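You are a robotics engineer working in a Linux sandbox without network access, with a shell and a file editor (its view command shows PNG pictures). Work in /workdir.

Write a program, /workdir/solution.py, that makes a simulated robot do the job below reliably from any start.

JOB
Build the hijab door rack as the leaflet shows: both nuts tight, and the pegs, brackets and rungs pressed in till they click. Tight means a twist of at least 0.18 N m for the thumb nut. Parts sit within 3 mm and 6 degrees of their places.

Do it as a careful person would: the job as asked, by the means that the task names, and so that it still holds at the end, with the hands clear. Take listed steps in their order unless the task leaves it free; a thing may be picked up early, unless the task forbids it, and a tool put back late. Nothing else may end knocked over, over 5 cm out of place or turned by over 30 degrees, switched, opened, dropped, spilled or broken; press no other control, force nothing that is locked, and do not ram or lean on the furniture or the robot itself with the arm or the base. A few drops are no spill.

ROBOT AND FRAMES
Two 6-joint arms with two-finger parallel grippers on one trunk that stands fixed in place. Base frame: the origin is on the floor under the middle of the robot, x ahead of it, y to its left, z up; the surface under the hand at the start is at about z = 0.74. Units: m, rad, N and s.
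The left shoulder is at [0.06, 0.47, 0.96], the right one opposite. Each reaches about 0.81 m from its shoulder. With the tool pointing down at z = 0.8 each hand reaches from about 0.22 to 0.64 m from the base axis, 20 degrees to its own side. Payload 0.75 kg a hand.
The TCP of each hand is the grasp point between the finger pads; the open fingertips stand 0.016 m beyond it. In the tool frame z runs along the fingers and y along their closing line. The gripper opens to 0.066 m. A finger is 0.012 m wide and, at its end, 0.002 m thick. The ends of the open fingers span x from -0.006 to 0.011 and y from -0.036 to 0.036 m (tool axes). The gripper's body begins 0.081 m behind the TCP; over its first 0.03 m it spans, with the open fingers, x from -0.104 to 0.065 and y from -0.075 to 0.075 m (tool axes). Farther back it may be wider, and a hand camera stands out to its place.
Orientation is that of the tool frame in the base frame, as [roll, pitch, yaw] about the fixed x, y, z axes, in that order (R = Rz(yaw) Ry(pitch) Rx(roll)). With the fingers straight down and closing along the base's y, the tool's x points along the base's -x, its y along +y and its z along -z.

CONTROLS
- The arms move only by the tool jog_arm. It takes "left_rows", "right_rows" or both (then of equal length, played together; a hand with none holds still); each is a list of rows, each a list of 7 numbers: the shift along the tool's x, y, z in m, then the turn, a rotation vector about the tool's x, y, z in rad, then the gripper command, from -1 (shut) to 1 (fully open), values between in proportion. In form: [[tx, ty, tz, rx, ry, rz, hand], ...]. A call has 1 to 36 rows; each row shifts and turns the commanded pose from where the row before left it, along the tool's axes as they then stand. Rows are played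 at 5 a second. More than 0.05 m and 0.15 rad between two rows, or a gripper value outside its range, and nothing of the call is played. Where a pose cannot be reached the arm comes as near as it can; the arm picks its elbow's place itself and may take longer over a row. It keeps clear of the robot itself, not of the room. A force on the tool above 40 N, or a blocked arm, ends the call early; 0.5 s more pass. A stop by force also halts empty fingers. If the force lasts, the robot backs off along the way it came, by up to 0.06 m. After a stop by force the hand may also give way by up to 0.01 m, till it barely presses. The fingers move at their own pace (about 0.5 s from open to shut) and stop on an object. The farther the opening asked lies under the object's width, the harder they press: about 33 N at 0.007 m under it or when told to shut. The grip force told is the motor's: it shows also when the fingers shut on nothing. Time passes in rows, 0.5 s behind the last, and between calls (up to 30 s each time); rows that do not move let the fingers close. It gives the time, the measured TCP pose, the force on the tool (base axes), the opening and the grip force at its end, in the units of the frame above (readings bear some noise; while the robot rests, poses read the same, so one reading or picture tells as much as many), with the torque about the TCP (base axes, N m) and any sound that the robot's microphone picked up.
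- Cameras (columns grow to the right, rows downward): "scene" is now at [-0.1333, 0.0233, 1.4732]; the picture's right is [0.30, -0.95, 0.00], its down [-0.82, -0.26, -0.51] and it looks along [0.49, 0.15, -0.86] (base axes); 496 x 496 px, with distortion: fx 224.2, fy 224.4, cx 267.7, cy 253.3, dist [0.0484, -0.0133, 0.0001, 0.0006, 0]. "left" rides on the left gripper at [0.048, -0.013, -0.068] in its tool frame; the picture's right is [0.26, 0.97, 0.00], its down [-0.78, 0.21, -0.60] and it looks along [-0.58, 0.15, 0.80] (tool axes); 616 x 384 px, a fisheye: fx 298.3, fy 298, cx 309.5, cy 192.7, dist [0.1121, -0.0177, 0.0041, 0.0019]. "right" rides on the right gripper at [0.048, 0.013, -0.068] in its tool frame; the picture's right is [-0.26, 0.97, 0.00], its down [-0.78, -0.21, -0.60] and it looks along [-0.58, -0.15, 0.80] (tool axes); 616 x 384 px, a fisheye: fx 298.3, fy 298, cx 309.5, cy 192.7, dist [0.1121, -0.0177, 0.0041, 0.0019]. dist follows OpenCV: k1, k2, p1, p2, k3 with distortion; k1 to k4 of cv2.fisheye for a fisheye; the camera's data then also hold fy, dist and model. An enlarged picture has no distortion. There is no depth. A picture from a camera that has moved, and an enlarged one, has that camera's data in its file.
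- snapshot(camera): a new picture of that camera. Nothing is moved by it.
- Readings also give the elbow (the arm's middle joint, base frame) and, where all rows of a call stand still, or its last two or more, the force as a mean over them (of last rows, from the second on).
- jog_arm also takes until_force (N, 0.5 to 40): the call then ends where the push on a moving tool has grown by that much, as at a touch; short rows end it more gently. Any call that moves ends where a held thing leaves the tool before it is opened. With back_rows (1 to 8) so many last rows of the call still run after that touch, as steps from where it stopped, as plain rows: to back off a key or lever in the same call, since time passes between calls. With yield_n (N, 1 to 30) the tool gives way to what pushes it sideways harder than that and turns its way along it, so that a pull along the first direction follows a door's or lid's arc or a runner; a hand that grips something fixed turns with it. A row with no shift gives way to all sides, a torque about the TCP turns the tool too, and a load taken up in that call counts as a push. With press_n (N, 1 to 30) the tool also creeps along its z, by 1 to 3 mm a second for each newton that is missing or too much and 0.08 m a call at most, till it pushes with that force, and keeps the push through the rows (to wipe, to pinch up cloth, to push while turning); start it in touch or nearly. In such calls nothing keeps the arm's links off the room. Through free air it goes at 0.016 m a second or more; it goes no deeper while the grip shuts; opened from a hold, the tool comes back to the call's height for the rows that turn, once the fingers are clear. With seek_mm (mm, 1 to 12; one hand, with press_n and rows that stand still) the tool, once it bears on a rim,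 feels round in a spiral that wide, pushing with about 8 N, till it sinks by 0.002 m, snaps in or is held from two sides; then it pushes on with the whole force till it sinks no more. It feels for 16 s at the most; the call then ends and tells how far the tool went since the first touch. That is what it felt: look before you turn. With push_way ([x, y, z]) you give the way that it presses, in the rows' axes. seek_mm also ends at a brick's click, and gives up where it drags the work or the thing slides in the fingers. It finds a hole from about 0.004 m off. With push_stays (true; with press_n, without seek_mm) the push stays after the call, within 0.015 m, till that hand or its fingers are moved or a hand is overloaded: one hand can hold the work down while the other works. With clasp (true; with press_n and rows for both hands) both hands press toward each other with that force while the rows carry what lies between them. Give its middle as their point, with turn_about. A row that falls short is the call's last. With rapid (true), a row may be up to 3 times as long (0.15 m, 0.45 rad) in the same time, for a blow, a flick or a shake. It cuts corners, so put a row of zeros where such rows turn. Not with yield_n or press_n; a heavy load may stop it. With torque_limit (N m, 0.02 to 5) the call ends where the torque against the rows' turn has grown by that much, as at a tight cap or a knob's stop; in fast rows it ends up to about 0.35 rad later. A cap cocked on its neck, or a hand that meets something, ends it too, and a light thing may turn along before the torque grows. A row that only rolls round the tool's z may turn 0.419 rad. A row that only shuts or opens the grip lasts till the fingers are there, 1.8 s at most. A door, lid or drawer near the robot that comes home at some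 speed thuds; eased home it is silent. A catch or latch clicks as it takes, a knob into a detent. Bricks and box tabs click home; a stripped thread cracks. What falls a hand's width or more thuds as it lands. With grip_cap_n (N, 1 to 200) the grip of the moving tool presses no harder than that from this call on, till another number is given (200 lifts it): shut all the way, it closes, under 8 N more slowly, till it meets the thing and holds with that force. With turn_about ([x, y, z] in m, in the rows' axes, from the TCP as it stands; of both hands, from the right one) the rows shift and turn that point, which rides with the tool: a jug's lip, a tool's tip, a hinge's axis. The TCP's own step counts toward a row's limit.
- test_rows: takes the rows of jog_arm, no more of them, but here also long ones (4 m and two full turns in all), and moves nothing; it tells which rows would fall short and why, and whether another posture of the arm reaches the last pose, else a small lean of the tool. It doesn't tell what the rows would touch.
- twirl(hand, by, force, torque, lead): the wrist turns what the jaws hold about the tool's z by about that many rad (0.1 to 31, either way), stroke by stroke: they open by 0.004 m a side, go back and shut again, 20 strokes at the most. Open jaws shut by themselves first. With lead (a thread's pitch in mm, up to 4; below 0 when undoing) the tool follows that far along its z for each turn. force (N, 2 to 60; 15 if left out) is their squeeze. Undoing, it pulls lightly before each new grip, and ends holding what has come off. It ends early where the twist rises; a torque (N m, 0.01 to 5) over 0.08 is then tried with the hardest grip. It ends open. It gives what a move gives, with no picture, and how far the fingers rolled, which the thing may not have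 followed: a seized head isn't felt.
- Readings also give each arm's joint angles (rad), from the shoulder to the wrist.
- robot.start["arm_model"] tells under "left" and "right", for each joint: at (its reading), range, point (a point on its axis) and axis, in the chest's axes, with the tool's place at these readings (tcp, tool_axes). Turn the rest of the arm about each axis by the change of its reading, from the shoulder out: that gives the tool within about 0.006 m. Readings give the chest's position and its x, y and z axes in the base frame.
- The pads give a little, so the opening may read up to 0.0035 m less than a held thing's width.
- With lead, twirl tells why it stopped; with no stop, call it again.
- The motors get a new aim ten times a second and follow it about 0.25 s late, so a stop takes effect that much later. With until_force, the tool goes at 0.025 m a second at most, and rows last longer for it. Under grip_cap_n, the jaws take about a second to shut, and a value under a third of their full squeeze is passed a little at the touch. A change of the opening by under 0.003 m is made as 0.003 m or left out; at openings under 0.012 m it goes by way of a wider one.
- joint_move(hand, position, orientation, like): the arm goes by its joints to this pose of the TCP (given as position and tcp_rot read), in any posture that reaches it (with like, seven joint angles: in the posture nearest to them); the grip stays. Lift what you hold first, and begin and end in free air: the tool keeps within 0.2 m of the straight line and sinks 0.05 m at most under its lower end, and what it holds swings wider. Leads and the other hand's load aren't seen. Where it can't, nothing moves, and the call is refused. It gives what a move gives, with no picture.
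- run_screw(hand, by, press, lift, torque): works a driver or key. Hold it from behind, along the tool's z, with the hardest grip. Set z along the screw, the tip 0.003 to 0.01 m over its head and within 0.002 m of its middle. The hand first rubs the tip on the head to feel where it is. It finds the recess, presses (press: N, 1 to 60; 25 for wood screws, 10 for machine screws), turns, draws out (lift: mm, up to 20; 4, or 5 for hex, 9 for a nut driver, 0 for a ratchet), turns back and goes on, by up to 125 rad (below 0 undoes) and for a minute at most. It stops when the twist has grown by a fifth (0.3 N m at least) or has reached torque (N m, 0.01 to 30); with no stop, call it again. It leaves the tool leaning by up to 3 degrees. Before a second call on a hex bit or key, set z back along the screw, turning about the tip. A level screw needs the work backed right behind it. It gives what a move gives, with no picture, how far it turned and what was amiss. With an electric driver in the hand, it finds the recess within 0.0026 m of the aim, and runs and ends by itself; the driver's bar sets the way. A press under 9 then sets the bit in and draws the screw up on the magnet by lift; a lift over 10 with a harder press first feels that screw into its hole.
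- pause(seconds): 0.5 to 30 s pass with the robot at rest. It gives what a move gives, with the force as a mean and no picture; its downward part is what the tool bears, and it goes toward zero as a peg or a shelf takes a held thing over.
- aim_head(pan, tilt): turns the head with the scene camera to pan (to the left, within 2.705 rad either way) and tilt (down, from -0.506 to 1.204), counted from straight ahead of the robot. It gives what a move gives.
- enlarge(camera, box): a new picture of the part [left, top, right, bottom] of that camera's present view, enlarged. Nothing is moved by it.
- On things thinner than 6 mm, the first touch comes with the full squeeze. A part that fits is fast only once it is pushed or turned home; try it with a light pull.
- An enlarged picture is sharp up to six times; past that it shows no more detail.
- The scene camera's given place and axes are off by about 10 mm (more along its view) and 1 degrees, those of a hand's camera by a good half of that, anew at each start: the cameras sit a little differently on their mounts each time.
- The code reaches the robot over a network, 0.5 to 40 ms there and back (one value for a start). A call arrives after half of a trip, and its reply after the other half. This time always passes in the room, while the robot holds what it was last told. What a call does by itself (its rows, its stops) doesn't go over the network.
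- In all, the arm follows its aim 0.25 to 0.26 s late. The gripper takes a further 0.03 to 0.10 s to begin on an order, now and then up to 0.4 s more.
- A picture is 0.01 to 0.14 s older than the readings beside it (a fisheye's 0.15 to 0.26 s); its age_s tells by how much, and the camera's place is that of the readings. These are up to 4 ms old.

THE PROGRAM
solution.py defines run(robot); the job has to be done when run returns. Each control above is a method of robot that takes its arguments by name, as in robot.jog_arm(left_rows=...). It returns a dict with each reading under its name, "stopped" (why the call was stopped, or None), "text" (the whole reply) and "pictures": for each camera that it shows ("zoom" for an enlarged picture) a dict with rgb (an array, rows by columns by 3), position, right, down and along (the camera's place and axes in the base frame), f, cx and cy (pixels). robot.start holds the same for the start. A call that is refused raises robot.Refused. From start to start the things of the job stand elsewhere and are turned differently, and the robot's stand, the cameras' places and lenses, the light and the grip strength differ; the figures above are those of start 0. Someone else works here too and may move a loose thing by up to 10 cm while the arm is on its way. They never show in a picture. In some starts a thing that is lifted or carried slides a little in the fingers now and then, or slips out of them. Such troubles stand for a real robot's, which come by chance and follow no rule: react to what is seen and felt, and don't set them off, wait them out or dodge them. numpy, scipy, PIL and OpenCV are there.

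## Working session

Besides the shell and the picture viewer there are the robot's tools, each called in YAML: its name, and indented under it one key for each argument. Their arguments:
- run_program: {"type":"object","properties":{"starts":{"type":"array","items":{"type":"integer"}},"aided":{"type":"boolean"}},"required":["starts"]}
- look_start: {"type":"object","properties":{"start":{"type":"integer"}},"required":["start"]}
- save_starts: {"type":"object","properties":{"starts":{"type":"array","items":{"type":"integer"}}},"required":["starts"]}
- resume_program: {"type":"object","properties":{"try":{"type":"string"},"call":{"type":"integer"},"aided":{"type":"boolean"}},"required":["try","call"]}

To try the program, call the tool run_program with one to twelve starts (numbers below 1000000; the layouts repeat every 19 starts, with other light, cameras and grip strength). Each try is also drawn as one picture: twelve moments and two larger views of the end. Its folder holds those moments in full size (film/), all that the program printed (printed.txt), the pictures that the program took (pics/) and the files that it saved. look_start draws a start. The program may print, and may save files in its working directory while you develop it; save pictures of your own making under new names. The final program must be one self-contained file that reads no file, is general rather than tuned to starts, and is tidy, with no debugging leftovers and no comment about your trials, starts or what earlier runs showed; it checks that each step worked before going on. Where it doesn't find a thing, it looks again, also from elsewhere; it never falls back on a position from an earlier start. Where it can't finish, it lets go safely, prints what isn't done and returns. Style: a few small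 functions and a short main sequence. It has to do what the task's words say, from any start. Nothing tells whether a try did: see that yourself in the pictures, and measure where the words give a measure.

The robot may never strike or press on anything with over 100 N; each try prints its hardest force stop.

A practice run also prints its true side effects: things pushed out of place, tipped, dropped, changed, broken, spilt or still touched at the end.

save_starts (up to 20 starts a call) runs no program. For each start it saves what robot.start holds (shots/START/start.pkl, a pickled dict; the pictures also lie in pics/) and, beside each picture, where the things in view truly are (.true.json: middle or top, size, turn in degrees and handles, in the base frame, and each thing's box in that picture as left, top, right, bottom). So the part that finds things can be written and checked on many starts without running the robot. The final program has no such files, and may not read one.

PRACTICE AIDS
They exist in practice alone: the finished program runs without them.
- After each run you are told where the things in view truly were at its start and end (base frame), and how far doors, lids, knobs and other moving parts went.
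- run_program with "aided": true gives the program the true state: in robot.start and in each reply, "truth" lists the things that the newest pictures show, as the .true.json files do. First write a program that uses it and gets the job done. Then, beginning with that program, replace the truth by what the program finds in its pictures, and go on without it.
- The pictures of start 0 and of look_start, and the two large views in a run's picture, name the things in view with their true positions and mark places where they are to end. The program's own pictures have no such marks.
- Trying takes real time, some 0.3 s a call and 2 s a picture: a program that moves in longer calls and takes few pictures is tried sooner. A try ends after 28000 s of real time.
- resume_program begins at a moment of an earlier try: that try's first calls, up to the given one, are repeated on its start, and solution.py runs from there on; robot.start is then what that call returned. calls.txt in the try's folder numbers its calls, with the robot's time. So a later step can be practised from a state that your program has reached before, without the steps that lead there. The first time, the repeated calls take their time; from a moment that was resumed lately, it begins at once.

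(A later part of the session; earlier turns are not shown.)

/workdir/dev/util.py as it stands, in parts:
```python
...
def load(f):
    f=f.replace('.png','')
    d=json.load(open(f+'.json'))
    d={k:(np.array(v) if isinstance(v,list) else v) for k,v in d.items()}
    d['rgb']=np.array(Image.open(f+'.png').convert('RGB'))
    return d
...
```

```bash
cd /workdir; cat dev/geo.py dev/g2.py dev/g7.py dev/logw.py dev/util.py dev/mont.py; cat solution.py
```

```text
import sys; sys.path.insert(0,'/workdir/dev')
from core import *
from util import load
from PIL import Image
def draw(view, items, scale=2, box=None):
    im=np.ascontiguousarray(view.rgb)
    im=(255*(im/255.)**0.7).astype(np.uint8)
    if box is None: box=(0,0,im.shape[1],im.shape[0])
    im=im[box[1]:box[3],box[0]:box[2]]
    im=cv2.resize(im,None,fx=scale,fy=scale,interpolation=cv2.INTER_CUBIC)
    for k,(shape,T) in enumerate(items):
        p,_=view.samples(shape,T,4.0/scale*1.5)
        for u,v in (view.pixels(apply(T,p))-box[:2]+0.5)*scale-0.5:
            if 0<=v<im.shape[0]-1 and 0<=u<im.shape[1]-1: cv2.circle(im,(int(round(u*16)),int(round(v*16))),10,[(0,255,0),(255,0,255),(0,255,255)][k%3],-1,cv2.LINE_AA,4)
    return im
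def sheet(ims,out,cols=3):
    H=max(i.shape[0] for i in ims); W=max(i.shape[1] for i in ims)
    M=np.zeros((H*((len(ims)+cols-1)//cols),W*min(cols,len(ims)),3),np.uint8)
    for k,i in enumerate(ims): M[k//cols*H:k//cols*H+i.shape[0],k%cols*W:k%cols*W+i.shape[1]]=i
    Image.fromarray(M).save(out)
def refine(build,par,free,obs,reaches=(4,2,1,0.8,0.8),spread=(.02,.02,.02,.1,.1,.1),psig=1.0,spacing=2.0):
    """obs: list of [views, T]; joint fit of shape parameters and one pose for each"""
    par=dict(par); par0=dict(par); n=len(free)
    for reach in reaches:
        shape=build(par); var=[build({**par,k:par[k]+0.01}) for k in free]
        blocks=[]
        for oi,(views,T) in enumerate(obs):
            for view in views:
                p,d=view.samples(shape,T,spacing)
                if not len(p): continue
                idx,part=view.last
                uv,nr=view.normals(apply(T,p),d@T[:3,:3].T)
                J=np.zeros((len(p),n+6*len(obs)))
                for j,s in enumerate(var):
                    q=s.edges[idx,1]+(s.edges[idx,0]-s.edges[idx,1])*part
                    J[:,j]=((view.pixels(apply(T,q))-uv)*nr).sum(1)/0.01
                for j,e in enumerate(np.eye(6)*1e-6):
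                    J[:,n+6*oi+j]=((view.pixels(apply(nudge(T,e),p))-uv)*nr).sum(1)/1e-6
                blocks.append((J,*view.steps(uv,nr,np.ceil(2*reach+1))))
        J,off,st=(np.concatenate(x) for x in zip(*blocks))
        prior=np.diag(np.r_[np.full(n,1/psig**2),np.tile(1/np.square(spread),len(obs))]); step=np.zeros(J.shape[1])
        for _ in range(8):
            miss=off-(J@step)[:,None]; pull=st*np.exp(-.5*(miss/reach)**2)
            w=pull.sum(1)/(pull.sum(1)+.25)/(2*reach)**2; res=(pull*miss).sum(1)/(pull.sum(1)+1e-9)
            H=J.T*w@J+prior; step+=np.linalg.solve(H,J.T@(w*res)-prior@step)
        for j,k in enumerate(free): par[k]+=step[j]
        for oi,o in enumerate(obs): o[1]=nudge(o[1],step[n+6*oi:n+6*oi+6])
    sd=np.sqrt(np.diag(np.linalg.inv(H)))
    print('rms',np.sqrt((w*res**2).sum()/w.sum()).round(3),'inl',(w.mean()*(2*reach)**2).round(2),' '.join(f'{k}={par[k]:.2f}({sd[j]:.2f})' for j,k in enumerate(free)))
    return par
FP=dict(W=164,D=135,H=14,rail=26,top=50,bot=15,hy=105.5,hp=50.2,hr=5.2,sx=151,sy=117.4,sr=3,sH=30,sc=0.9,sch=1.5,py=101.2,pr=2.5,pH=18.7,pc=.9,pch=1.6,tx=151,ty=-29.5,tp=65.3,ta=3.9,tb=6.9,tH=21.6,tc=1.55,tch=2)
def frame(p):
    g=type('g',(),p)
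    outer=block(0,0,[(g.W,g.D,0),(g.W,g.D,g.H)])
    inner=block(0,(g.bot-g.top)/2,[(g.W-g.rail,g.D-(g.top+g.bot)/2,z) for z in (0,g.H)])
    e=inner.edges.copy(); e[:,2:,:2]*=-1; e[:4,2]=[0,0,1]; e[:4,2]=e[:4,3]
    e[:4,2]=[0,0,-1]
    bars=[block(s*(g.W-g.rail/2),0,[(g.rail/2,g.D,z) for z in (0,g.H)]) for s in (-1,1)]+[block(0,g.D-g.top/2,[(g.W,g.top/2,z) for z in (0,g.H)]),block(0,-g.D+g.bot/2,[(g.W,g.bot/2,z) for z in (0,g.H)])]
    S=[Shape(np.concatenate([outer.edges,e]),[b.solids[0] for b in bars])]
    S+=[lathe([(g.hr,0),(g.hr,g.H)],k*g.hp,g.hy,hole=True) for k in range(-2,3)]
    for s in (-1,1):
        S+=[lathe([(g.sr,g.H),(g.sr,g.sH-g.sch),(g.sr-g.sc,g.sH)],s*g.sx,g.sy),lathe([(g.pr,g.H),(g.pr,g.pH-g.pch),(g.pr-g.pc,g.pH)],s*g.sx,g.py)]
        S+=[block(s*g.tx,g.ty+k*g.tp,[(g.ta,g.tb,g.H),(g.ta,g.tb,g.tH-g.tch),(g.ta-g.tc,g.tb-g.tc,g.tH)]) for k in (-1,0,1)]
    return union(S)
def fingers(gap):
    """edges and solids of both fingers, tool axes"""
    edges,solids=[],[]
    for s in (-1,1):
        def P(x,z,t=0): return np.array([x*MM,s*(gap/2+(0.0+t+(16-z)*0.1024+x*0.0160)*MM),z*MM])
        for a,b in [((8.99,15.81),(-0.9,15.81)),((8.99,15.81),(18.56,-35)),((-0.9,15.81),(-20.77,-40)),((2.65,-1.93),(9.89,-40)),((2.65,-1.93),(-10.98,-40)),((8.99,15.81,1.52),(17.60,-29.92,17.91))]:
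            edges.append([P(*a),P(*b),[1,0,0],[-1,0,0]])
        tip=[P(x,15.7,t) for x in (9,-.87) for t in (0,1.4)]
        knee=[P(x,-32,t) for x in (18.1,-17.9) for t in (0,19)]
        root=[P(x,z,t) for x,z in ((29,-42),(31,-80),(-26,-55),(-26,-80)) for t in (0,30)]
        solids+=[Solid(tip+knee),Solid(knee+root)]
    return Shape(np.array(edges,float),solids)
class Chain:
    def __init__(self,start,h):
        m=start['arm_model'][h]; use=[0,1,3,4,5,6]
        self.at=np.array(m['at'])[use]; self.points=np.array(m['point'])[use]+start['chest position']; self.axes=unit(np.array(m['axis'])[use])
        self.tool=pose(np.array(m['tcp'])+start['chest position'],Rotation.from_matrix(np.array(m['tool_axes']).T).as_matrix())
    def fk(self,q,full=False):
        T=np.eye(4); P=[];A=[]
        for p,a,d in zip(self.points,self.axes,q-self.at):
            P.append(apply(T,p)); A.append(T[:3,:3]@a)
            T=T@pose(p,a*d)@pose(-p)
        return (T@self.tool,np.array(P),np.array(A)) if full else T@self.tool
    def jac(self,q):
        T,P,A=self.fk(q,True); return T,np.r_[np.cross(A,T[:3,3]-P).T,A.T]
    def ik(self,G,q):
        q=q.copy()
        for _ in range(20):
            T,J=self.jac(q); q+=np.linalg.solve(J.T@J+1e-8*np.eye(6),J.T@np.r_[G[:3,3]-T[:3,3],rotvec(G[:3,:3]@T[:3,:3].T)])
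        return q
def reading(r,h): return pose(r[h+'_position'],Rotation.from_euler('xyz',r[h+'_tcp_rot']).as_matrix())
def joints(r,h): return np.array(r[h+'_joint angles'])[[0,1,3,4,5,6]]
from scipy.optimize import least_squares
def backp(v,uv,z,guess=(.4,.2)):
    return least_squares(lambda p:v.pixels(np.array([p[0],p[1],z]))-uv,guess).x
import sys,time,pickle; sys.path.insert(0,'dev')
from geo import *
from scipy.optimize import least_squares
def tool(s,h): return pose(s[h+'_position'],Rotation.from_euler('xyz',s[h+'_tcp_rot']).as_matrix())
Ms={h:[] for h in ('left','right')}; starts=[]
for i in range(19):
    s=pickle.load(open(f'shots/{i}/start.pkl','rb')); starts.append(s)
    for h in Ms: Ms[h].append(twist(inv(tool(s,h))@View(s['pictures'][h]).told))
NOM={h:pose(np.mean(Ms[h],0)[:3],np.mean(Ms[h],0)[3:]) for h in Ms}
if __name__=='__main__':
  for h in Ms: print(h,np.mean(Ms[h],0).round(5),np.std(Ms[h],0).round(5))
  print([ (s['pictures']['left']['f'],s['pictures']['left']['cx'],s['pictures']['right']['f'],s['pictures']['scene']['f']) for s in starts[:4]])
  v=View(load('runs/005_start0/pics/002_left'),NOM['left'])
  A=[(197,105.4),(195.3,134.7),(169,150.7),(55,167),(41.3,240)]; B=[(405,152.7),(392.7,176.3),(417.7,202.7),(524.7,254),(517,313)]
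  def res(x):
    v.camera=nudge(NOM['left'],x[:6]); P=x[6:16].reshape(5,2); out=[]
    for s,U in ((-1,A),(1,B)): out.append((v.pixels(np.c_[P[:,0],np.full(5,s*.033),P[:,1]])-U).ravel()*np.repeat([1,1,1,.2,.5],2))
    return np.r_[out[0],out[1],x[:3]/.003,x[3:6]/.006]
  r=least_squares(res,np.r_[np.zeros(6),[.006,.016,-.006,.016,0,0,.02,-.03,.01,-.03]])
  print(r.x[:6]/([MM]*3+[DEG]*3),'\n',r.x[6:].reshape(5,2)*1000,r.fun.round(1))
  res(r.x)
  for s,uv in ((-1,(82,384)),(1,(427.3,384)),(1,(451,384)),(-1,(62,384))):
    q=least_squares(lambda p:v.pixels(np.array([p[0],s*.033,p[1]]))-uv,[-.01,-.03]).x; print(uv,q*1000)
import sys,time,pickle; sys.path.insert(0,'dev')
from geo import *
from g2 import NOM
np.set_printoptions(linewidth=200,suppress=True,precision=2)
out,_=pickle.load(open('dev/g5.pkl','rb')); _,Ts=pickle.load(open('dev/g4.pkl','rb'))
D,F,am,cp,mountL=out['008_start0']; chL=Chain({'arm_model':am,'chest position':cp},'left')
def res(x): return np.r_[np.ravel([twist(inv(F@inv(d['T']))@shift(*x[:3])@chL.fk(d['qr']+x[3:]))/[MM,MM,MM,.3*DEG,.3*DEG,.3*DEG] for d in D]),x/.1]
for d in D: d['qr']=chL.ik(d['read'],d['q'])
X=least_squares(res,np.zeros(9)).x
def leftview(f,gap=.0661):
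    v=View(load('runs/'+f)); R=v.told@inv(NOM['left'])
    qs=[chL.ik(R,np.array(q)) for q in ([.3,.3,1.5,0,1.3,.3],[.3,.3,2,.8,.5,0],[.3,0,2.2,-.8,.5,0])]
    q=min(qs,key=lambda q:np.abs(twist(inv(chL.fk(q))@R)).sum()*100+abs(q[3]))
    T=shift(*X[:3])@chL.fk(q+X[3:]); v.camera=T@mountL; v.blinds=[(s.at(T),1*MM) for s in fingers(gap).solids]; return v
def rightview(f,gap=.0661):
    v=View(load('runs/'+f)); T=v.told@inv(NOM['right']); v.camera=T@inv(Ts[1])@NOM['right']; v.blinds=[(s.at(T),1*MM) for s in fingers(gap).solids]; return v
def sceneview(f,ref='004_start0/pics/009_zoom'):
    r=View(load('runs/'+ref)); T=fit([r],frame(FP),F,(.02,.02,.02,.05,.05,.05),reaches=(24,12,6,3,1.5,.8))[0]
    v=View(load('runs/'+f)); v.camera=F@inv(T)@v.told; return v
def plate(p):
    g=type('g',(),p); o=np.r_[arc(g.w-g.r1,-g.l+g.r1,g.r1,-90,0,5),arc(g.w-g.r2,g.l-g.r2,g.r2,0,90,7),arc(g.r2-g.w,g.l-g.r2,g.r2,90,180,7),arc(g.r1-g.w,g.r1-g.l,g.r1,180,270,5)]
    return union([loft([ring(o,0),ring(o,g.t)])]+[lathe([(r,0),(r,g.t)],0,y,hole=True) for y,r in ((g.y1,g.h1),(g.y2,g.h2),(g.y3,g.h3))])
PP=dict(w=12,l=33,t=4,r1=4,r2=9,y1=-25,y2=-9,y3=21,h1=3,h2=3.5,h3=7)
def peg(p):
    g=type('g',(),p); return lathe([(g.rc,0),(g.rc,g.z1),(g.rs,g.z2),(g.rs,g.z3),(g.rh,g.z4),(g.rh,g.z5),(g.rt,g.z6)])
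GP=dict(rc=8.5,z1=2,rs=5.5,z2=7,z3=34,rh=10.5,z4=39,z5=46,rt=7,z6=50)
def nut(p):
    g=type('g',(),p); return lathe([(g.r,0),(g.r,g.t)],n=12)+lathe([(g.h,0),(g.h,g.t)],hole=True)
NP=dict(r=13,t=9,h=3)
def bracket(p):
    g=type('g',(),p); o=np.r_[[(-g.b,0),(g.b,0),(g.b,g.H),(g.m,g.H),(g.r,g.zf)],arc(0,g.zc,g.r,0,-180,9),[(-g.r,g.zf),(-g.m,g.H),(-g.b,g.H)]]
    S=loft([ring(o,-g.a),ring(o,g.a)]).at(pose(turn=[[0,0,1],[1,0,0],[0,1,0]]))
    S.solids=block(0,0,[(g.a,g.b,0),(g.a,g.b,g.zc-g.r)]).solids+[block(0,s*(g.b+g.r)/2,[(g.a,(g.b-g.r)/2,0),(g.a,(g.b-g.r)/2,g.zf)]).solids[0] for s in (-1,1)]
    return S
BP=dict(a=8,b=13,H=42,m=9.5,r=6.7,zf=36,zc=30)
def rung(p):
    g=type('g',(),p); h=[(g.r,g.z1),(g.R,g.z2),(g.R,g.z3),(g.e,g.L)]
    return lathe([(r,-z) for r,z in h[::-1]]+h).at(pitch(np.pi/2))
RP=dict(r=6.5,z1=160,R=9,z2=164,z3=168,e=5.5,L=172)
if __name__=='__main__':
    ims=[]
    def do(build,par,free,groups,spread=[.004,.004,.002,.01,.01,.03],show=(),**k):
        obs=[]
        for vs,T in groups:
            T,m,n=locate(vs[0],build(par),T,spread,slack=k.get('slack',9)); print(round(m,2),end=' ')
            obs.append([vs,T])
        par=refine(build,par,free,obs,reaches=(8,6,4,3,2,1.5,1,1),spread=np.array(spread)/2)
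        for o in obs: print('   at',twist(o[1])/([MM]*3+[DEG]*3))
        for i,j in show: ims.append(draw(obs[i][0][j],[(build(par),obs[i][1])],1))
        return par
    L=leftview
    do(plate,PP,[k for k in PP if k!='l'],[([L('005_start0/pics/003_zoom')],pose((.499,.559,.753),(0,0,-85*DEG))),([L('006_start0/pics/015_zoom')],pose((.499,.559,.753),(0,0,-85*DEG)))],show=[(0,0)])
    do(peg,GP,list(GP),[([L('006_start0/pics/015_zoom')],shift(.486,.442,.754)),([L('005_start0/pics/006_zoom')],shift(.379,.457,.754)),([L('005_start0/pics/006_zoom')],shift(.432,.45,.754)),([L('006_start0/pics/013_left')],shift(.486,.442,.754))],show=[(0,0),(1,0)])
    do(nut,NP,list(NP),[([L('006_start0/pics/020_zoom')],shift(.3077,.5128,.74)),([sceneview('004_start0/pics/010_zoom')],shift(.3077,.5128,.74)),([sceneview('004_start0/pics/010_zoom')],shift(.32,.421,.74))],spread=[.003,.003,.0005,.005,.005,.2],show=[(0,0)])
    B=pose((.359,-.174,.74),(0,0,-100*DEG))
    do(bracket,BP,['m','r','zf','zc','a','b'],[([rightview(f)],B) for f in ('006_start0/pics/026_zoom','005_start0/pics/069_zoom','005_start0/pics/072_zoom')],spread=[.008]*3+[.04]*3,slack=15,show=[(0,0)])
    v=sceneview('004_start0/pics/011_zoom')
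    do(rung,RP,[k for k in RP],[([v],pose((.4555,y,.759),(0,0,1*DEG))) for y in (-.009,-.057,-.105)],spread=[.003,.003,.001,.001,.003,.01],slack=4,show=[(0,0)])
    sheet(ims,'pics/m.png')


class Logged:
    def __init__(self, robot):
        self.robot, self.start, self.Refused, self.log = robot, robot.start, robot.Refused, []
        self.note('start', {}, robot.start)

    def note(self, name, args, reply):
        self.log.append((name, args, dict(reply)))

    def mark(self, **what):
        self.log.append(('mark', what, {}))

    def save(self):
        import pickle
        pickle.dump(self.log, open('log.pkl', 'wb'))

    def __getattr__(self, name):
        def call(**args):
            reply = getattr(self.robot, name)(**args)
            self.note(name, args, reply)
            return reply
        return call
import json, numpy as np, cv2
from PIL import Image
from scipy.spatial.transform import Rotation as Rot
def load(f):
    f=f.replace('.png','')
    d=json.load(open(f+'.json'))
    d={k:(np.array(v) if isinstance(v,list) else v) for k,v in d.items()}
    d['rgb']=np.array(Image.open(f+'.png').convert('RGB'))
    return d
def grid(f,box,out,s=4,step=10):
    im=Image.open(f).convert('RGB').crop(box); im=np.array(im.resize((im.width*s,im.height*s),Image.BICUBIC))
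    im=np.ascontiguousarray(im)
    for x in range((box[0]+step-1)//step*step,box[2],step):
        X=int((x-box[0]+.5)*s); cv2.line(im,(X,0),(X,8),(255,255,0),1)
        if x%(2*step)==0: cv2.putText(im,str(x),(X-10,20),0,0.35,(255,255,0))
    for y in range((box[1]+step-1)//step*step,box[3],step):
        Y=int((y-box[1]+.5)*s); cv2.line(im,(0,Y),(8,Y),(255,255,0),1)
        if y%(2*step)==0: cv2.putText(im,str(y),(10,Y+3),0,0.35,(255,255,0))
    Image.fromarray(im).save(out)
import sys
from PIL import Image, ImageDraw
def mont(files,out,cols=3,scale=1.0):
    ims=[Image.open(f).convert('RGB') for f in files]
    ims=[m.resize((int(m.width*scale),int(m.height*scale)),Image.LANCZOS) for m in ims]
    W=max(m.width for m in ims);H=max(m.height for m in ims)
    rows=(len(ims)+cols-1)//cols
    M=Image.new('RGB',(W*min(cols,len(ims)),H*rows))
    for i,m in enumerate(ims):
        ImageDraw.Draw(m).text((3,3),files[i].split('/')[-1],fill=(255,255,0))
        M.paste(m,((i%cols)*W,(i//cols)*H))
    M.save(out)
if __name__=='__main__':
    mont(sys.argv[4:],sys.argv[1],int(sys.argv[2]),float(sys.argv[3]))
import cv2
import numpy as np
from scipy.spatial import ConvexHull
from scipy.spatial.transform import Rotation

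MM, DEG = 0.001, np.pi / 180


# ---------------------------------------------------------------- poses

def pose(position=(0, 0, 0), turn=(0, 0, 0)):
    """A 4 x 4 pose from a position and a rotation vector or matrix."""
    T = np.eye(4)
    T[:3, :3] = turn if np.ndim(turn) == 2 else cv2.Rodrigues(np.array(turn, float))[0]
    T[:3, 3] = position
    return T


def shift(x=0.0, y=0.0, z=0.0):
    return pose((x, y, z))


def spin(angle):
    return pose(turn=(0, 0, angle))


def pitch(angle):
    return pose(turn=(0, angle, 0))


def inv(T):
    return pose(-T[:3, :3].T @ T[:3, 3], T[:3, :3].T)


def apply(T, points):
    return np.asarray(points) @ T[:3, :3].T + T[:3, 3]


def rotvec(R):
    return Rotation.from_matrix(R).as_rotvec()


def twist(T):
    return np.r_[T[:3, 3], rotvec(T[:3, :3])]


def nudge(T, step):
    return T @ pose(step[:3], step[3:])


def heading(T):
    return np.arctan2(T[1, 0], T[0, 0])


def unit(v):
    return v / (np.linalg.norm(v, axis=-1, keepdims=True) + 1e-12)


def wrap(angle, period=2 * np.pi):
    return (angle + period / 2) % period - period / 2


# ---------------------------------------------------------------- shapes

class Shape:
    """Edges (two ends and the normals of the two faces) and the convex solids that hide things."""

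    def __init__(self, edges, solids):
        self.edges, self.solids = edges, solids

    def __add__(self, other):
        return Shape(np.concatenate([self.edges, other.edges]), self.solids + other.solids)

    def at(self, T):
        edges = self.edges @ T[:3, :3].T
        edges[:, :2] += T[:3, 3]
        return Shape(edges, [solid.at(T) for solid in self.solids])

    def outline(self, eye):
        """Which edges show from the eye: silhouettes, and creases that face it."""
        a, b, n1, n2 = self.edges.transpose(1, 0, 2)
        sight = eye - (a + b) / 2
        front1, front2 = (sight * n1).sum(1) > 0, (sight * n2).sum(1) > 0
        return (front1 != front2) | (front1 & ((n1 * n2).sum(1) < 0.85))


class Solid:
    def __init__(self, corners, planes=None):
        self.corners = np.asarray(corners, float)
        if planes is None:
            planes = ConvexHull(self.corners).equations
            planes = planes[np.unique(planes.round(5), axis=0, return_index=True)[1]]
        self.planes = planes
        self.middle = self.corners.mean(0)
        self.radius = np.linalg.norm(self.corners - self.middle, axis=1).max()

    def at(self, T):
        return Solid(apply(T, self.corners), self.planes @ inv(T))

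    def depth(self, points):
        """How far the points lie outside (roughly; below zero inside)."""
        return (points @ self.planes[:, :3].T + self.planes[:, 3]).max(1)

    def hides(self, eye, points, margin):
        rays = points - eye
        along = np.clip(rays @ (self.middle - eye) / (rays * rays).sum(1), 0, 1)
        near = np.linalg.norm(eye + along[:, None] * rays - self.middle, axis=1) < self.radius + 2 * abs(margin)
        if near.any():
            slope = rays[near] @ self.planes[:, :3].T + 1e-12
            t = (margin - self.planes[:, :3] @ eye - self.planes[:, 3]) / slope
            near[near] = np.where(slope < 0, t, 0).max(1).clip(0) < np.where(slope > 0, t, 1).min(1).clip(None, 1)
        return near


def loft(rings, hole=False):
    """The body through stacked rings of points (counter-clockwise), or such a hole."""
    a = np.array(rings, float)
    b = np.roll(a, -1, 1)
    sides = unit(np.cross(b[1:] - a[:-1], a[1:] - b[:-1])) * (-1 if hole else 1)
    cap = np.broadcast_to(unit(np.cross(a[0], b[0]).sum(0)), (1, *a[0].shape))
    faces = np.concatenate([-cap, sides, cap])
    around = np.stack([a, b, faces[:-1], faces[1:]], 2)
    upright = np.stack([a[:-1], a[1:], np.roll(sides, 1, 1), sides], 2)
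    if hole:
        return Shape(around[-1], [])
    edges = np.concatenate([around, upright]).reshape(-1, 4, 3)
    return Shape(edges, [Solid(np.concatenate(a[k:k + 2])) for k in range(len(a) - 1)])


def ring(outline, z):
    return np.c_[outline, np.full(len(outline), z)] * MM


def arc(x, y, radius, start=0, end=360, n=24):
    angles = np.linspace(start, end, n, endpoint=end - start < 360) * DEG
    return np.c_[x + radius * np.cos(angles), y + radius * np.sin(angles)]


def lathe(profile, x=0, y=0, n=24, hole=False):
    return loft([ring(arc(x, y, r, n=n), z) for r, z in profile], hole)


def block(x, y, levels):
    """A body of stacked rectangles, each given as half length, half width and height (mm)."""
    return loft([ring([(x - a, y - b), (x + a, y - b), (x + a, y + b), (x - a, y + b)], z) for a, b, z in levels])


def union(shapes):
    """Shapes put together, without the edges along which their faces run on flush."""
    return sum(shapes[1:], shapes[0])


# ---------------------------------------------------------------- pictures

class View:
    """A picture with its lens and the camera's pose."""

    def __init__(self, picture, camera=None):
        self.rgb = np.asarray(picture['rgb'])
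        self.image = cv2.GaussianBlur(self.rgb.astype(np.float32), (0, 0), 0.6)
        self.focal = np.array([picture['f'], picture.get('fy', picture['f'])])
        self.middle = np.array([picture['cx'], picture['cy']])
        self.dist = np.array(picture.get('dist', np.zeros(4)))
        self.fisheye = picture.get('model') == 'fisheye'
        axes = Rotation.from_matrix(np.array([picture[k] for k in ('right', 'down', 'along')]).T)
        self.told = pose(picture['position'], axes.as_matrix())
        self.camera = self.told if camera is None else camera
        self.blinds, self.fields = [], {}

    def pixels(self, points):
        p = (points - self.camera[:3, 3]) @ self.camera[:3, :3]
        r = np.hypot(p[..., 0], p[..., 1]) + 1e-12
        t = np.arctan2(r, p[..., 2]) if self.fisheye else r / np.maximum(p[..., 2], 1e-6)
        k = self.dist if self.fisheye else (*self.dist[:2], 0, 0)
        t2 = np.minimum(t * t, 3)
        bent = t * (1 + t2 * (k[0] + t2 * (k[1] + t2 * (k[2] + t2 * k[3]))))
        return self.middle + self.focal * p[..., :2] * (bent / r)[..., None]

    def inside(self, uv, border=4):
        return ((uv > border) & (uv < np.array(self.rgb.shape[1::-1]) - 1 - border)).all(-1)

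    def samples(self, shape, T, spacing=3.0):
        """Points and directions (in the shape's axes) along those of its edges that show."""
        eye = apply(inv(T), self.camera[:3, 3])
        index = np.flatnonzero(shape.outline(eye))
        a, b = shape.edges[index, 0], shape.edges[index, 1]
        nearest = a + (b - a) * np.clip(((eye - a) * (b - a)).sum(1) / ((b - a) ** 2).sum(1), 0.25, 0.75)[:, None]
        sight = nearest - eye
        length = np.linalg.norm(np.cross(b - a, sight), axis=1) / (sight ** 2).sum(1) * self.focal[0]
        ends = np.cumsum(np.minimum(length, 600))
        marks = np.arange(spacing / 2, ends[-1], spacing)
        i = np.searchsorted(ends, marks)
        part = ((ends[i] - marks) / np.minimum(length[i], 600))[:, None]
        points = b[i] + (a[i] - b[i]) * part
        keep = self.inside(self.pixels(apply(T, points)))
        for solid in shape.solids:
            keep[keep] = ~solid.hides(eye, points[keep], -0.1 * MM)
        for solid, margin in self.blinds:
            keep[keep] = ~solid.hides(self.camera[:3, 3], apply(T, points[keep]), margin)
        self.last = index[i][keep], part[keep]
        return points[keep], unit(b - a)[i][keep]

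    def normals(self, points, directions):
        uv = self.pixels(points)
        along = unit(self.pixels(points + directions * 1e-5) - uv)
        return uv, along[:, ::-1] * [1, -1]

    def steps(self, uv, normals, reach):
        """Offsets and strengths of the steps in colour across each edge point."""
        offsets = np.arange(-reach - 1, reach + 1.01, 0.5)
        line = (uv[:, None] + offsets[:, None] * normals[:, None]).astype(np.float32)
        side = (normals[:, None, ::-1] * [1, -1]).astype(np.float32)
        profile = sum(cv2.remap(self.image, line + k * side, None, cv2.INTER_LINEAR,
                                borderMode=cv2.BORDER_REPLICATE) for k in (-1, 0, 1)) / 3
        slope = np.linalg.norm(profile[:, 2:] - profile[:, :-2], axis=2)
        left, mid, right = slope[:, :-2], slope[:, 1:-1], slope[:, 2:]
        peak = (mid >= left) & (mid > right)
        fine = 0.25 * (left - right) / np.minimum(left - 2 * mid + right, -1e-9)
        faint = 0.05 * (profile[:, 2:-2].mean(2) + 25)
        return offsets[2:-2] + np.where(peak, fine, 0), np.where(peak, mid ** 2 / (mid ** 2 + faint ** 2), 0)

    def field(self, slack):
        """For 12 directions, how strong an edge across that direction is within slack pixels."""
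        if slack not in self.fields:
            gx, gy = (cv2.Sobel(np.log(self.image + 25), -1, *d, scale=1 / 8) for d in ((1, 0), (0, 1)))
            xx, xy, yy = (cv2.GaussianBlur((a * b).sum(2), (0, 0), 1.0) for a, b in ((gx, gx), (gx, gy), (gy, gy)))
            power = np.hypot(xx - yy, 2 * xy)
            way, strength = np.arctan2(2 * xy, xx - yy), power / (power + 0.04 ** 2)
            disc = cv2.getStructuringElement(cv2.MORPH_ELLIPSE, (2 * slack - 1,) * 2)
            maps = [strength * np.exp(4 * (np.cos(way - k * np.pi / 6) - 1)).astype(np.float32) for k in range(12)]
            self.fields[slack] = np.array([cv2.GaussianBlur(cv2.dilate(m, disc), (0, 0), slack / 2) for m in maps])
        return self.fields[slack]

    def rate(self, shape, T, moves, slack, count=120):
        """How well the shape's edges lie on the picture's after each of these small moves from T."""
        points, directions = self.samples(shape, T, 2.0)
        if len(points) < 8:
            return np.zeros(len(moves))
        pick = np.linspace(0, len(points) - 1, min(count, len(points))).astype(int)
        _, normals = self.normals(apply(T, points[pick]), directions[pick] @ T[:3, :3].T)
        way = np.round(np.arctan2(normals[:, 1], normals[:, 0]) * 12 / np.pi).astype(int) % 12
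        poses = T @ moves
        uv = self.pixels(points[pick] @ poses[:, :3, :3].transpose(0, 2, 1) + poses[:, None, :3, 3])
        seen = self.inside(uv, 1)
        u, v = (np.round(uv) * seen[..., None]).astype(int).transpose(2, 0, 1)
        return np.where(seen, self.field(slack)[way, v, u], 0.2).mean(1)


def scatter(spread, count):
    """Small moves, spread at random as widely as given; the first is no move."""
    steps = np.random.default_rng(0).normal(size=(count, 6)) * spread
    steps[0] = 0
    moves = np.tile(np.eye(4), (count, 1, 1))
    moves[:, :3, :3], moves[:, :3, 3] = Rotation.from_rotvec(steps[:, 3:]).as_matrix(), steps[:, :3]
    return moves


def fit(views, shape, T, spread, reaches=(6, 3, 1.5, 0.8), spacing=3.0):
    """Slide the shape's edges onto those of the pictures, from T and within about spread of it.

    Gives the pose, the share of the edges that found a match, and their number.
    """
    start, prior = T, np.diag(1 / np.square(spread))
    for reach in reaches:
        rows = []
        for view in views:
            points, directions = view.samples(shape, T, spacing)
            if len(points):
                uv, normals = view.normals(apply(T, points), directions @ T[:3, :3].T)
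                moved = [view.pixels(apply(nudge(T, e), points)) - uv for e in np.eye(6) * 1e-6]
                jacobian = np.stack([(m * normals).sum(1) for m in moved], 1) / 1e-6
                rows.append((jacobian, *view.steps(uv, normals, np.ceil(2 * reach + 1))))
        if not rows:
            return start, 0.0, 0
        J, offsets, strengths = (np.concatenate(part) for part in zip(*rows))
        step, drift = np.zeros(6), twist(inv(start) @ T)
        for _ in range(6):
            miss = offsets - (J @ step)[:, None]
            pull = strengths * np.exp(-0.5 * (miss / reach) ** 2)
            weight = pull.sum(1) / (pull.sum(1) + 0.25) / (2 * reach) ** 2
            residual = (pull * miss).sum(1) / (pull.sum(1) + 1e-9)
            step += np.linalg.solve(J.T * weight @ J + prior, J.T @ (weight * residual) - prior @ (drift + step))
        T = nudge(T, step)
    match = (strengths * np.exp(-0.5 * (offsets - (J @ step)[:, None]) ** 2)).max(1)
    fit.last = (J, residual, weight)
    return T, float(match.mean()), len(match)


def locate(view, shape, T, spread, count=3000, slack=5, tries=6):
    """Fit the shape from the most promising of many guesses round T; the best fit wins."""
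    moves = scatter(spread, count)
    order = np.argsort(-view.rate(shape, T, moves, slack))[:tries]
    fits = [fit([view], shape, T @ moves[i], spread, (slack, slack / 2, 1.5, 0.8)) for i in order]
    return max(fits, key=lambda found: found[1])


class Logged:
    def __init__(self, robot):
        self.robot, self.start, self.Refused, self.log = robot, robot.start, robot.Refused, []
        self.note('start', {}, robot.start)

    def note(self, name, args, reply):
        self.log.append((name, args, dict(reply)))

    def mark(self, **what):
        self.log.append(('mark', what, {}))

    def save(self):
        import pickle
        pickle.dump(self.log, open('log.pkl', 'wb'))

    def __getattr__(self, name):
        def call(**args):
            reply = getattr(self.robot, name)(**args)
            self.note(name, args, reply)
            return reply
        return call
class Chain:
    def __init__(self,start,h):
        m=start['arm_model'][h]; use=[0,1,3,4,5,6]
        self.at=np.array(m['at'])[use]; self.points=np.array(m['point'])[use]+start['chest position']; self.axes=unit(np.array(m['axis'])[use])
        self.tool=pose(np.array(m['tcp'])+start['chest position'],Rotation.from_matrix(np.array(m['tool_axes']).T).as_matrix())
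    def fk(self,q,full=False):
        T=np.eye(4); P=[];A=[]
        for p,a,d in zip(self.points,self.axes,q-self.at):
            P.append(apply(T,p)); A.append(T[:3,:3]@a)
            T=T@pose(p,a*d)@pose(-p)
        return (T@self.tool,np.array(P),np.array(A)) if full else T@self.tool
    def jac(self,q):
        T,P,A=self.fk(q,True); return T,np.r_[np.cross(A,T[:3,3]-P).T,A.T]
    def ik(self,G,q):
        q=q.copy()
        for _ in range(20):
            T,J=self.jac(q); q+=np.linalg.solve(J.T@J+1e-8*np.eye(6),J.T@np.r_[G[:3,3]-T[:3,3],rotvec(G[:3,:3]@T[:3,:3].T)])
        return q
def reading(r,h): return pose(r[h+'_position'],Rotation.from_euler('xyz',r[h+'_tcp_rot']).as_matrix())
def joints(r,h): return np.array(r[h+'_joint angles'])[[0,1,3,4,5,6]]
DOWN=pose(turn=np.diag([-1.,1,-1]))
def run(robot):
    robot=Logged(robot); r=robot.start; ch=Chain(r,'left')
    def step(q):
        nonlocal cmd
        T=ch.fk(q); r=robot.jog_arm(left_rows=[[*map(float,twist(inv(cmd)@T)),1]]); cmd=T
        robot.mark(qc=q.copy(),qr=ch.ik(reading(r,'left'),q),qj=joints(r,'left'),f=r['left_contact_force'],t=r['left_ft_torque'],time=r['time_s'])
    p=[.5,.25,.86]
    r=robot.joint_move(hand='left',position=p,orientation=[np.pi,0,np.pi]); cmd=shift(*p)@DOWN
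    q=ch.ik(cmd,joints(r,'left')); s=np.array([1,1,1,1,1,1])
    for d in [0]*2+[2]+[0]*3+[.1]*10+[-.1]*30+[0]*4+[.3]*10+[-2]+[0]*3+[-.05]*12+[.5]*6+[-.5]*6:
        q=q+s*d*DEG; step(q)
    T=cmd
    r=robot.joint_move(hand='left',position=list(T[:3,3]),orientation=list(Rotation.from_matrix(T[:3,:3]).as_euler('xyz'))); print(r['time_s'])
    step(q); step(q)
    robot.save()
```

View /workdir/start0/pics/000_scene.png

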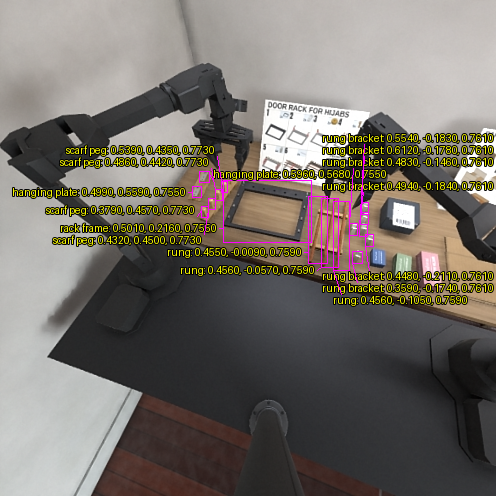

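```bash
cd /workdir; ls runs runs/004_start0/pics | head -60; cat shots/0/pics/000_scene.true.json | head -c 2500; python3 dev/mont.py pics/m.png 2 1 runs/004_start0/pics/008_*.png runs/004_start0/pics/009_zoom.png runs/004_start0/pics/010_zoom.png runs/004_start0/pics/011_zoom.png
```

```text
runs:
002_start1
003_start0
004_start0
005_start0
006_start0
007_start0
008_start0
008_start10
009_start10
010_start10

runs/004_start0/pics:
000_left.json
000_left.png
000_right.json
000_right.png
000_scene.json
000_scene.png
005_scene.json
005_scene.png
006_zoom.json
006_zoom.png
007_zoom.json
007_zoom.png
008_zoom.json
008_zoom.png
009_zoom.json
009_zoom.png
010_zoom.json
010_zoom.png
011_zoom.json
011_zoom.png
{"time_s": 0.0, "things": [{"name": "rack frame", "centre": [0.501, 0.216, 0.755], "size": [0.328, 0.27, 0.03], "yaw": -87.0, "tilt": 0, "foot_top_z": [0.74, 0.77], "box": [223, 180, 311, 242]}, {"name": "hanging plate", "centre": [0.499, 0.559, 0.755], "size": [0.024, 0.066, 0.004], "yaw": -85.0, "tilt": 0, "foot_top_z": [0.753, 0.757], "box": [192, 186, 201, 197]}, {"name": "hanging plate", "centre": [0.596, 0.568, 0.755], "size": [0.024, 0.066, 0.004], "yaw": -85.0, "tilt": 0, "foot_top_z": [0.753, 0.757], "box": [199, 171, 209, 182]}, {"name": "rung bracket", "centre": [0.448, -0.211, 0.761], "size": [0.016, 0.026, 0.042], "yaw": -89.0, "tilt": 0, "foot_top_z": [0.74, 0.782], "box": [365, 234, 373, 246]}, {"name": "rung bracket", "centre": [0.359, -0.174, 0.761], "size": [0.016, 0.026, 0.042], "yaw": -100.0, "tilt": 0, "foot_top_z": [0.74, 0.782], "box": [352, 251, 362, 263]}, {"name": "rung bracket", "centre": [0.494, -0.184, 0.761], "size": [0.016, 0.026, 0.042], "yaw": -83.0, "tilt": 0, "foot_top_z": [0.74, 0.782], "box": [359, 224, 367, 236]}, {"name": "rung bracket",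 "centre": [0.483, -0.146, 0.761], "size": [0.016, 0.026, 0.042], "yaw": -86.0, "tilt": 0, "foot_top_z": [0.74, 0.782], "box": [349, 223, 357, 235]}, {"name": "rung bracket", "centre": [0.612, -0.178, 0.761], "size": [0.016, 0.026, 0.042], "yaw": -90.0, "tilt": 0, "foot_top_z": [0.74, 0.782], "box": [361, 202, 368, 214]}, {"name": "rung bracket", "centre": [0.554, -0.183, 0.761], "size": [0.016, 0.026, 0.042], "yaw": -98.0, "tilt": 0, "foot_top_z": [0.74, 0.782], "box": [360, 212, 368, 224]}, {"name": "rung", "centre": [0.455, -0.009, 0.759], "size": [0.344, 0.018, 0.018], "yaw": 1.0, "tilt": 0, "foot_top_z": [0.75, 0.768], "box": [308, 196, 327, 263]}, {"name": "rung", "centre": [0.456, -0.057, 0.759], "size": [0.344, 0.018, 0.018], "yaw": 1.0, "tilt": 0, "foot_top_z": [0.75, 0.768], "box": [321, 198, 338, 267]}, {"name": "rung", "centre": [0.456, -0.105, 0.759], "size": [0.344, 0.018, 0.018], "yaw": 1.0, "tilt": 0, "foot_top_z": [0.75, 0.768], "box": [333, 201, 349, 270]}, {"name": "scarf peg", "centre": [0.379, 0.457, 0.773], "size": [0.021, 0.021, 0.061], "yaw": 82.0, "tilt": 0, "foot_top_z": [0.743, 0.804], "box": [201, 206, 208, 217]}, {"name": "scarf peg", "centre": [0.432, 0.45, 0.773], "size": [0.021, 0.021, 0.061], "yaw": 82.0, "tilt": 0, "foot_top_z": [0.743, 0.804], "box": [208, 198, 215, 209]}, {"name": "scarf peg", "centre": [0.486, 0.442, 0.773], "size": [0.021, 0.021, 0
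```

View /workdir/pics/m.png

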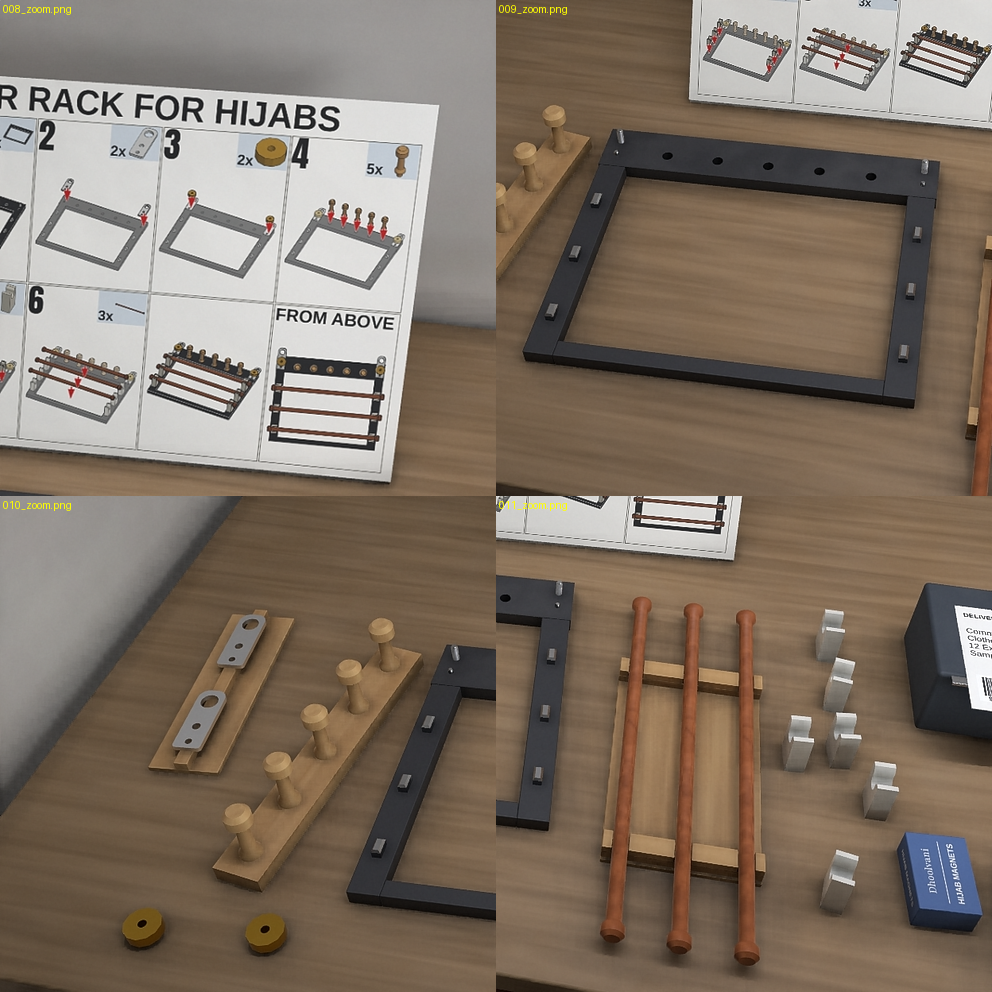

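```bash
cd /workdir; python3 - <<'E'
import pickle,numpy as np,json,sys
sys.path.insert(0,'dev')
s=pickle.load(open('shots/0/start.pkl','rb'))
print(s.keys()); print(s['arm_model']['left']); print(s['arm_model']['right']['range'], s['arm_model']['right']['axis'])
print(s['text'][:1500])
for i in range(19):
    t=json.load(open(f'shots/{i}/pics/000_scene.true.json'))['things']
    print(i,' '.join(f"({x['centre'][0]:.2f},{x['centre'][1]:.2f},{x['yaw']:.0f})" for x in t if x['name']=='rung bracket'), '| rung', [(x['centre'][0],x['centre'][1]) for x in t if x['name']=='rung'][-1:], [(x['centre'][:2],x['yaw']) for x in t if x['name']=='rack frame'])
E
cat runs/010_start10/calls.txt | head -5
```

```text
dict_keys(['stopped', 'text', 'time_s', 'left_position', 'left_tcp_rot', 'left_contact_force', 'left_ft_torque', 'left_finger_gap', 'left_grip_force', 'left_joint angles', 'left_elbow', 'right_position', 'right_tcp_rot', 'right_contact_force', 'right_ft_torque', 'right_finger_gap', 'right_grip_force', 'right_joint angles', 'right_elbow', 'chest position', 'chest axes', 'head pan, tilt', 'pictures', 'arm_model'])
{'at': [0.5777, -0.06318, 0.0, 1.59034, 0.00087, 1.63555, 0.57491], 'range': [[-3.05433, 3.05433], [-1.81514, 1.22173], [0.0, 0.0], [0.03491, 3.10669], [-3.05433, 3.05433], [-1.8326, 2.19911], [-3.05433, 3.05433]], 'point': [[0.06, 0.47, -0.048], [0.06, 0.47, 0.0], [0.06, 0.47, 0.0], [0.0939, 0.4479, 0.3032], [0.2613, 0.3388, 0.3119], [0.345, 0.2842, 0.3163], [0.3431, 0.2853, 0.2115]], 'axis': [[0.0, 0.0, -1.0], [0.5461, 0.8377, 0.0], [0.0, 0.0, 0.0], [0.5461, 0.8377, 0.0], [-0.8369, 0.5456, -0.0437], [0.5461, 0.8377, -0.0009], [0.0181, -0.0108, 0.9998]], 'slides': [False, False, False, False, False, False, False], 'tcp': [0.3415, 0.2864, 0.1166], 'tool_axes': [[-0.9998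, 0.002, 0.0173], [0.0022, 0.9999, 0.0107], [-0.0173, 0.0108, -0.9998]]}
[[-3.05433, 3.05433], [-1.81514, 1.22173], [0.0, 0.0], [0.03491, 3.10669], [-3.05433, 3.05433], [-1.8326, 2.19911], [-3.05433, 3.05433]] [[0.0, 0.0, 1.0], [-0.8258, 0.564, 0.0], [0.0, 0.0, 0.0], [-0.8258, 0.564, 0.0], [0.5515, 0.8075, 0.2091], [-0.8258, 0.5639, 0.0005], [-0.0149, -0.0209, -0.9997]]
time_s: 0.0
left_position: [0.3414, 0.2864, 1.0765]
left_tcp_rot: [3.131, -0.018, 3.14]
left_contact_force: [0.0, 0.3, -0.5]
left_ft_torque: [-0.02, -0.03, 0.0]
left_finger_gap: 0.0661
left_grip_force: 0.1
left_joint angles: [0.578, -0.063, 0.0, 1.59, 0.0, 1.635, 0.574]
left_elbow: [0.0941, 0.448, 1.263]
right_position: [0.3488, -0.0473, 1.0315]
right_tcp_rot: [-3.121, -0.014, -3.134]
right_contact_force: [-0.2, 0.2, -0.8]
right_ft_torque: [0.08, 0.02, 0.01]
right_finger_gap: 0.0661
right_grip_force: 0.0
right_joint angles: [0.972, 0.625, 0.0, 0.737, 0.0, 1.806, 0.963]
right_elbow: [0.1858, -0.2851, 1.169]
chest position: [-0.0, -0.0001, 0.9598]
chest axes: [[1.0, 0.0, 0.0], [0.0, 1.0, 0.0], [0.0, 0.0, 1.0]]
head pan, tilt: [0.305, 1.037]
0 (0.45,-0.21,-89) (0.36,-0.17,-100) (0.49,-0.18,-83) (0.48,-0.15,-86) (0.61,-0.18,-90) (0.55,-0.18,-98) | rung [(0.456, -0.105)] [([0.501, 0.216], -87.0)]
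1 (0.31,-0.13,-65) (0.45,-0.20,-71) (0.51,-0.19,-54) (0.46,-0.16,-98) (0.59,-0.18,-78) (0.58,-0.13,-87) | rung [(0.46, -0.088)] [([0.461, 0.211], -89.0)]
2 (0.33,-0.17,-114) (0.39,-0.15,-64) (0.31,-0.12,-103) (0.46,-0.15,-77) (0.55,-0.16,-63) (0.62,-0.13,-51) | rung [(0.455, -0.078)] [([0.441, 0.232], -87.0)]
3 (0.30,-0.17,-61) (0.41,-0.19,-69) (0.35,-0.17,-97) (0.49,-0.16,-104) (0.56,-0.17,-76) (0.66,-0.17,-85) | rung [(0.514, -0.093)] [([0.458, 0.213], -85.0)]
4 (0.29,-0.10,-116) (0.30,-0.15,-110) (0.35,-0.17,-91) (0.42,-0.18,-132) (0.47,-0.20,-102) (0.59,-0.16,-114) | rung [(0.568, -0.075)] [([0.488, 0.224], -91.0)]
5 (0.32,-0.19,-128) (0.40,-0.19,-118) (0.38,-0.14,-55) (0.56,-0.18,-111) (0.66,-0.16,-100) (0.62,-0.17,-103) | rung [(0.465, -0.093)] [([0.484, 0.203], -87.0)]
6 (0.33,-0.18,-101) (0.38,-0.19,-83) (0.42,-0.18,-104) (0.50,-0.15,-73) (0.66,-0.09,-87) (0.62,-0.19,-55) | rung [(0.442, -0.102)] [([0.464, 0.217], -96.0)]
7 (0.29,-0.16,-98) (0.38,-0.17,-92) (0.44,-0.18,-70) (0.51,-0.17,-95) (0.67,-0.14,-125) (0.62,-0.17,-94) | rung [(0.438, -0.102)] [([0.462, 0.219], -85.0)]
8 (0.36,-0.18,-80) (0.29,-0.15,-87) (0.45,-0.17,-64) (0.40,-0.14,-73) (0.52,-0.17,-72) (0.63,-0.16,-115) | rung [(0.441, -0.082)] [([0.508, 0.222], -92.0)]
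9 (0.31,-0.18,-66) (0.44,-0.19,-54) (0.45,-0.15,-95) (0.39,-0.15,-58) (0.49,-0.19,-98) (0.51,-0.15,-105) | rung [(0.475, -0.098)] [([0.453, 0.222], -80.0)]
10 (0.36,-0.18,-90) (0.43,-0.18,-96) (0.45,-0.14,-86) (0.52,-0.19,-93) (0.67,-0.13,-76) (0.64,-0.17,-89) | rung [(0.447, -0.104)] [([0.49, 0.227], -92.0)]
11 (0.38,-0.19,-98) (0.38,-0.15,-74) (0.45,-0.15,-50) (0.52,-0.19,-78) (0.47,-0.19,-98) (0.55,-0.13,-118) | rung [(0.47, -0.088)] [([0.513, 0.209], -90.0)]
12 (0.30,-0.08,-114) (0.50,-0.21,-75) (0.56,-0.18,-57) (0.50,-0.15,-112) (0.54,-0.14,-91) (0.67,-0.16,-63) | rung [(0.501, -0.092)] [([0.487, 0.218], -99.0)]
13 (0.31,-0.18,-89) (0.34,-0.14,-94) (0.41,-0.14,-54) (0.43,-0.19,-106) (0.67,-0.12,-58) (0.68,-0.16,-92) | rung [(0.465, -0.093)] [([0.469, 0.211], -95.0)]
14 (0.30,-0.13,-126) (0.41,-0.19,-98) (0.52,-0.18,-106) (0.40,-0.14,-120) (0.56,-0.19,-98) (0.60,-0.14,-110) | rung [(0.465, -0.093)] [([0.414, 0.199], -89.0)]
15 (0.32,-0.23,-84) (0.32,-0.19,-100) (0.39,-0.20,-88) (0.44,-0.20,-109) (0.51,-0.22,-79) (0.69,-0.18,-121) | rung [(0.462, -0.128)] [([0.411, 0.178], -89.0)]
16 (0.34,-0.19,-127) (0.43,-0.18,-92) (0.44,-0.14,-80) (0.50,-0.17,-104) (0.66,-0.07,-94) (0.56,-0.19,-94) | rung [(0.461, -0.096)] [([0.519, 0.223], -92.0)]
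17 (0.30,-0.15,-129) (0.47,-0.20,-109) (0.35,-0.15,-64) (0.51,-0.16,-77) (0.60,-0.18,-97) (0.53,-0.21,-95) | rung [(0.491, -0.069)] [([0.486, 0.226], -92.0)]
18 (0.29,-0.17,-110) (0.50,-0.19,-116) (0.35,-0.16,-122) (0.47,-0.15,-95) (0.67,-0.04,-67) (0.67,-0.16,-88) | rung [(0.453, -0.098)] [([0.427, 0.226], -82.0)]
1 1.7 s joint_move
2 2.4 s jog_arm
3 3.1 s jog_arm
4 3.9 s jog_arm
5 4.6 s jog_arm
```

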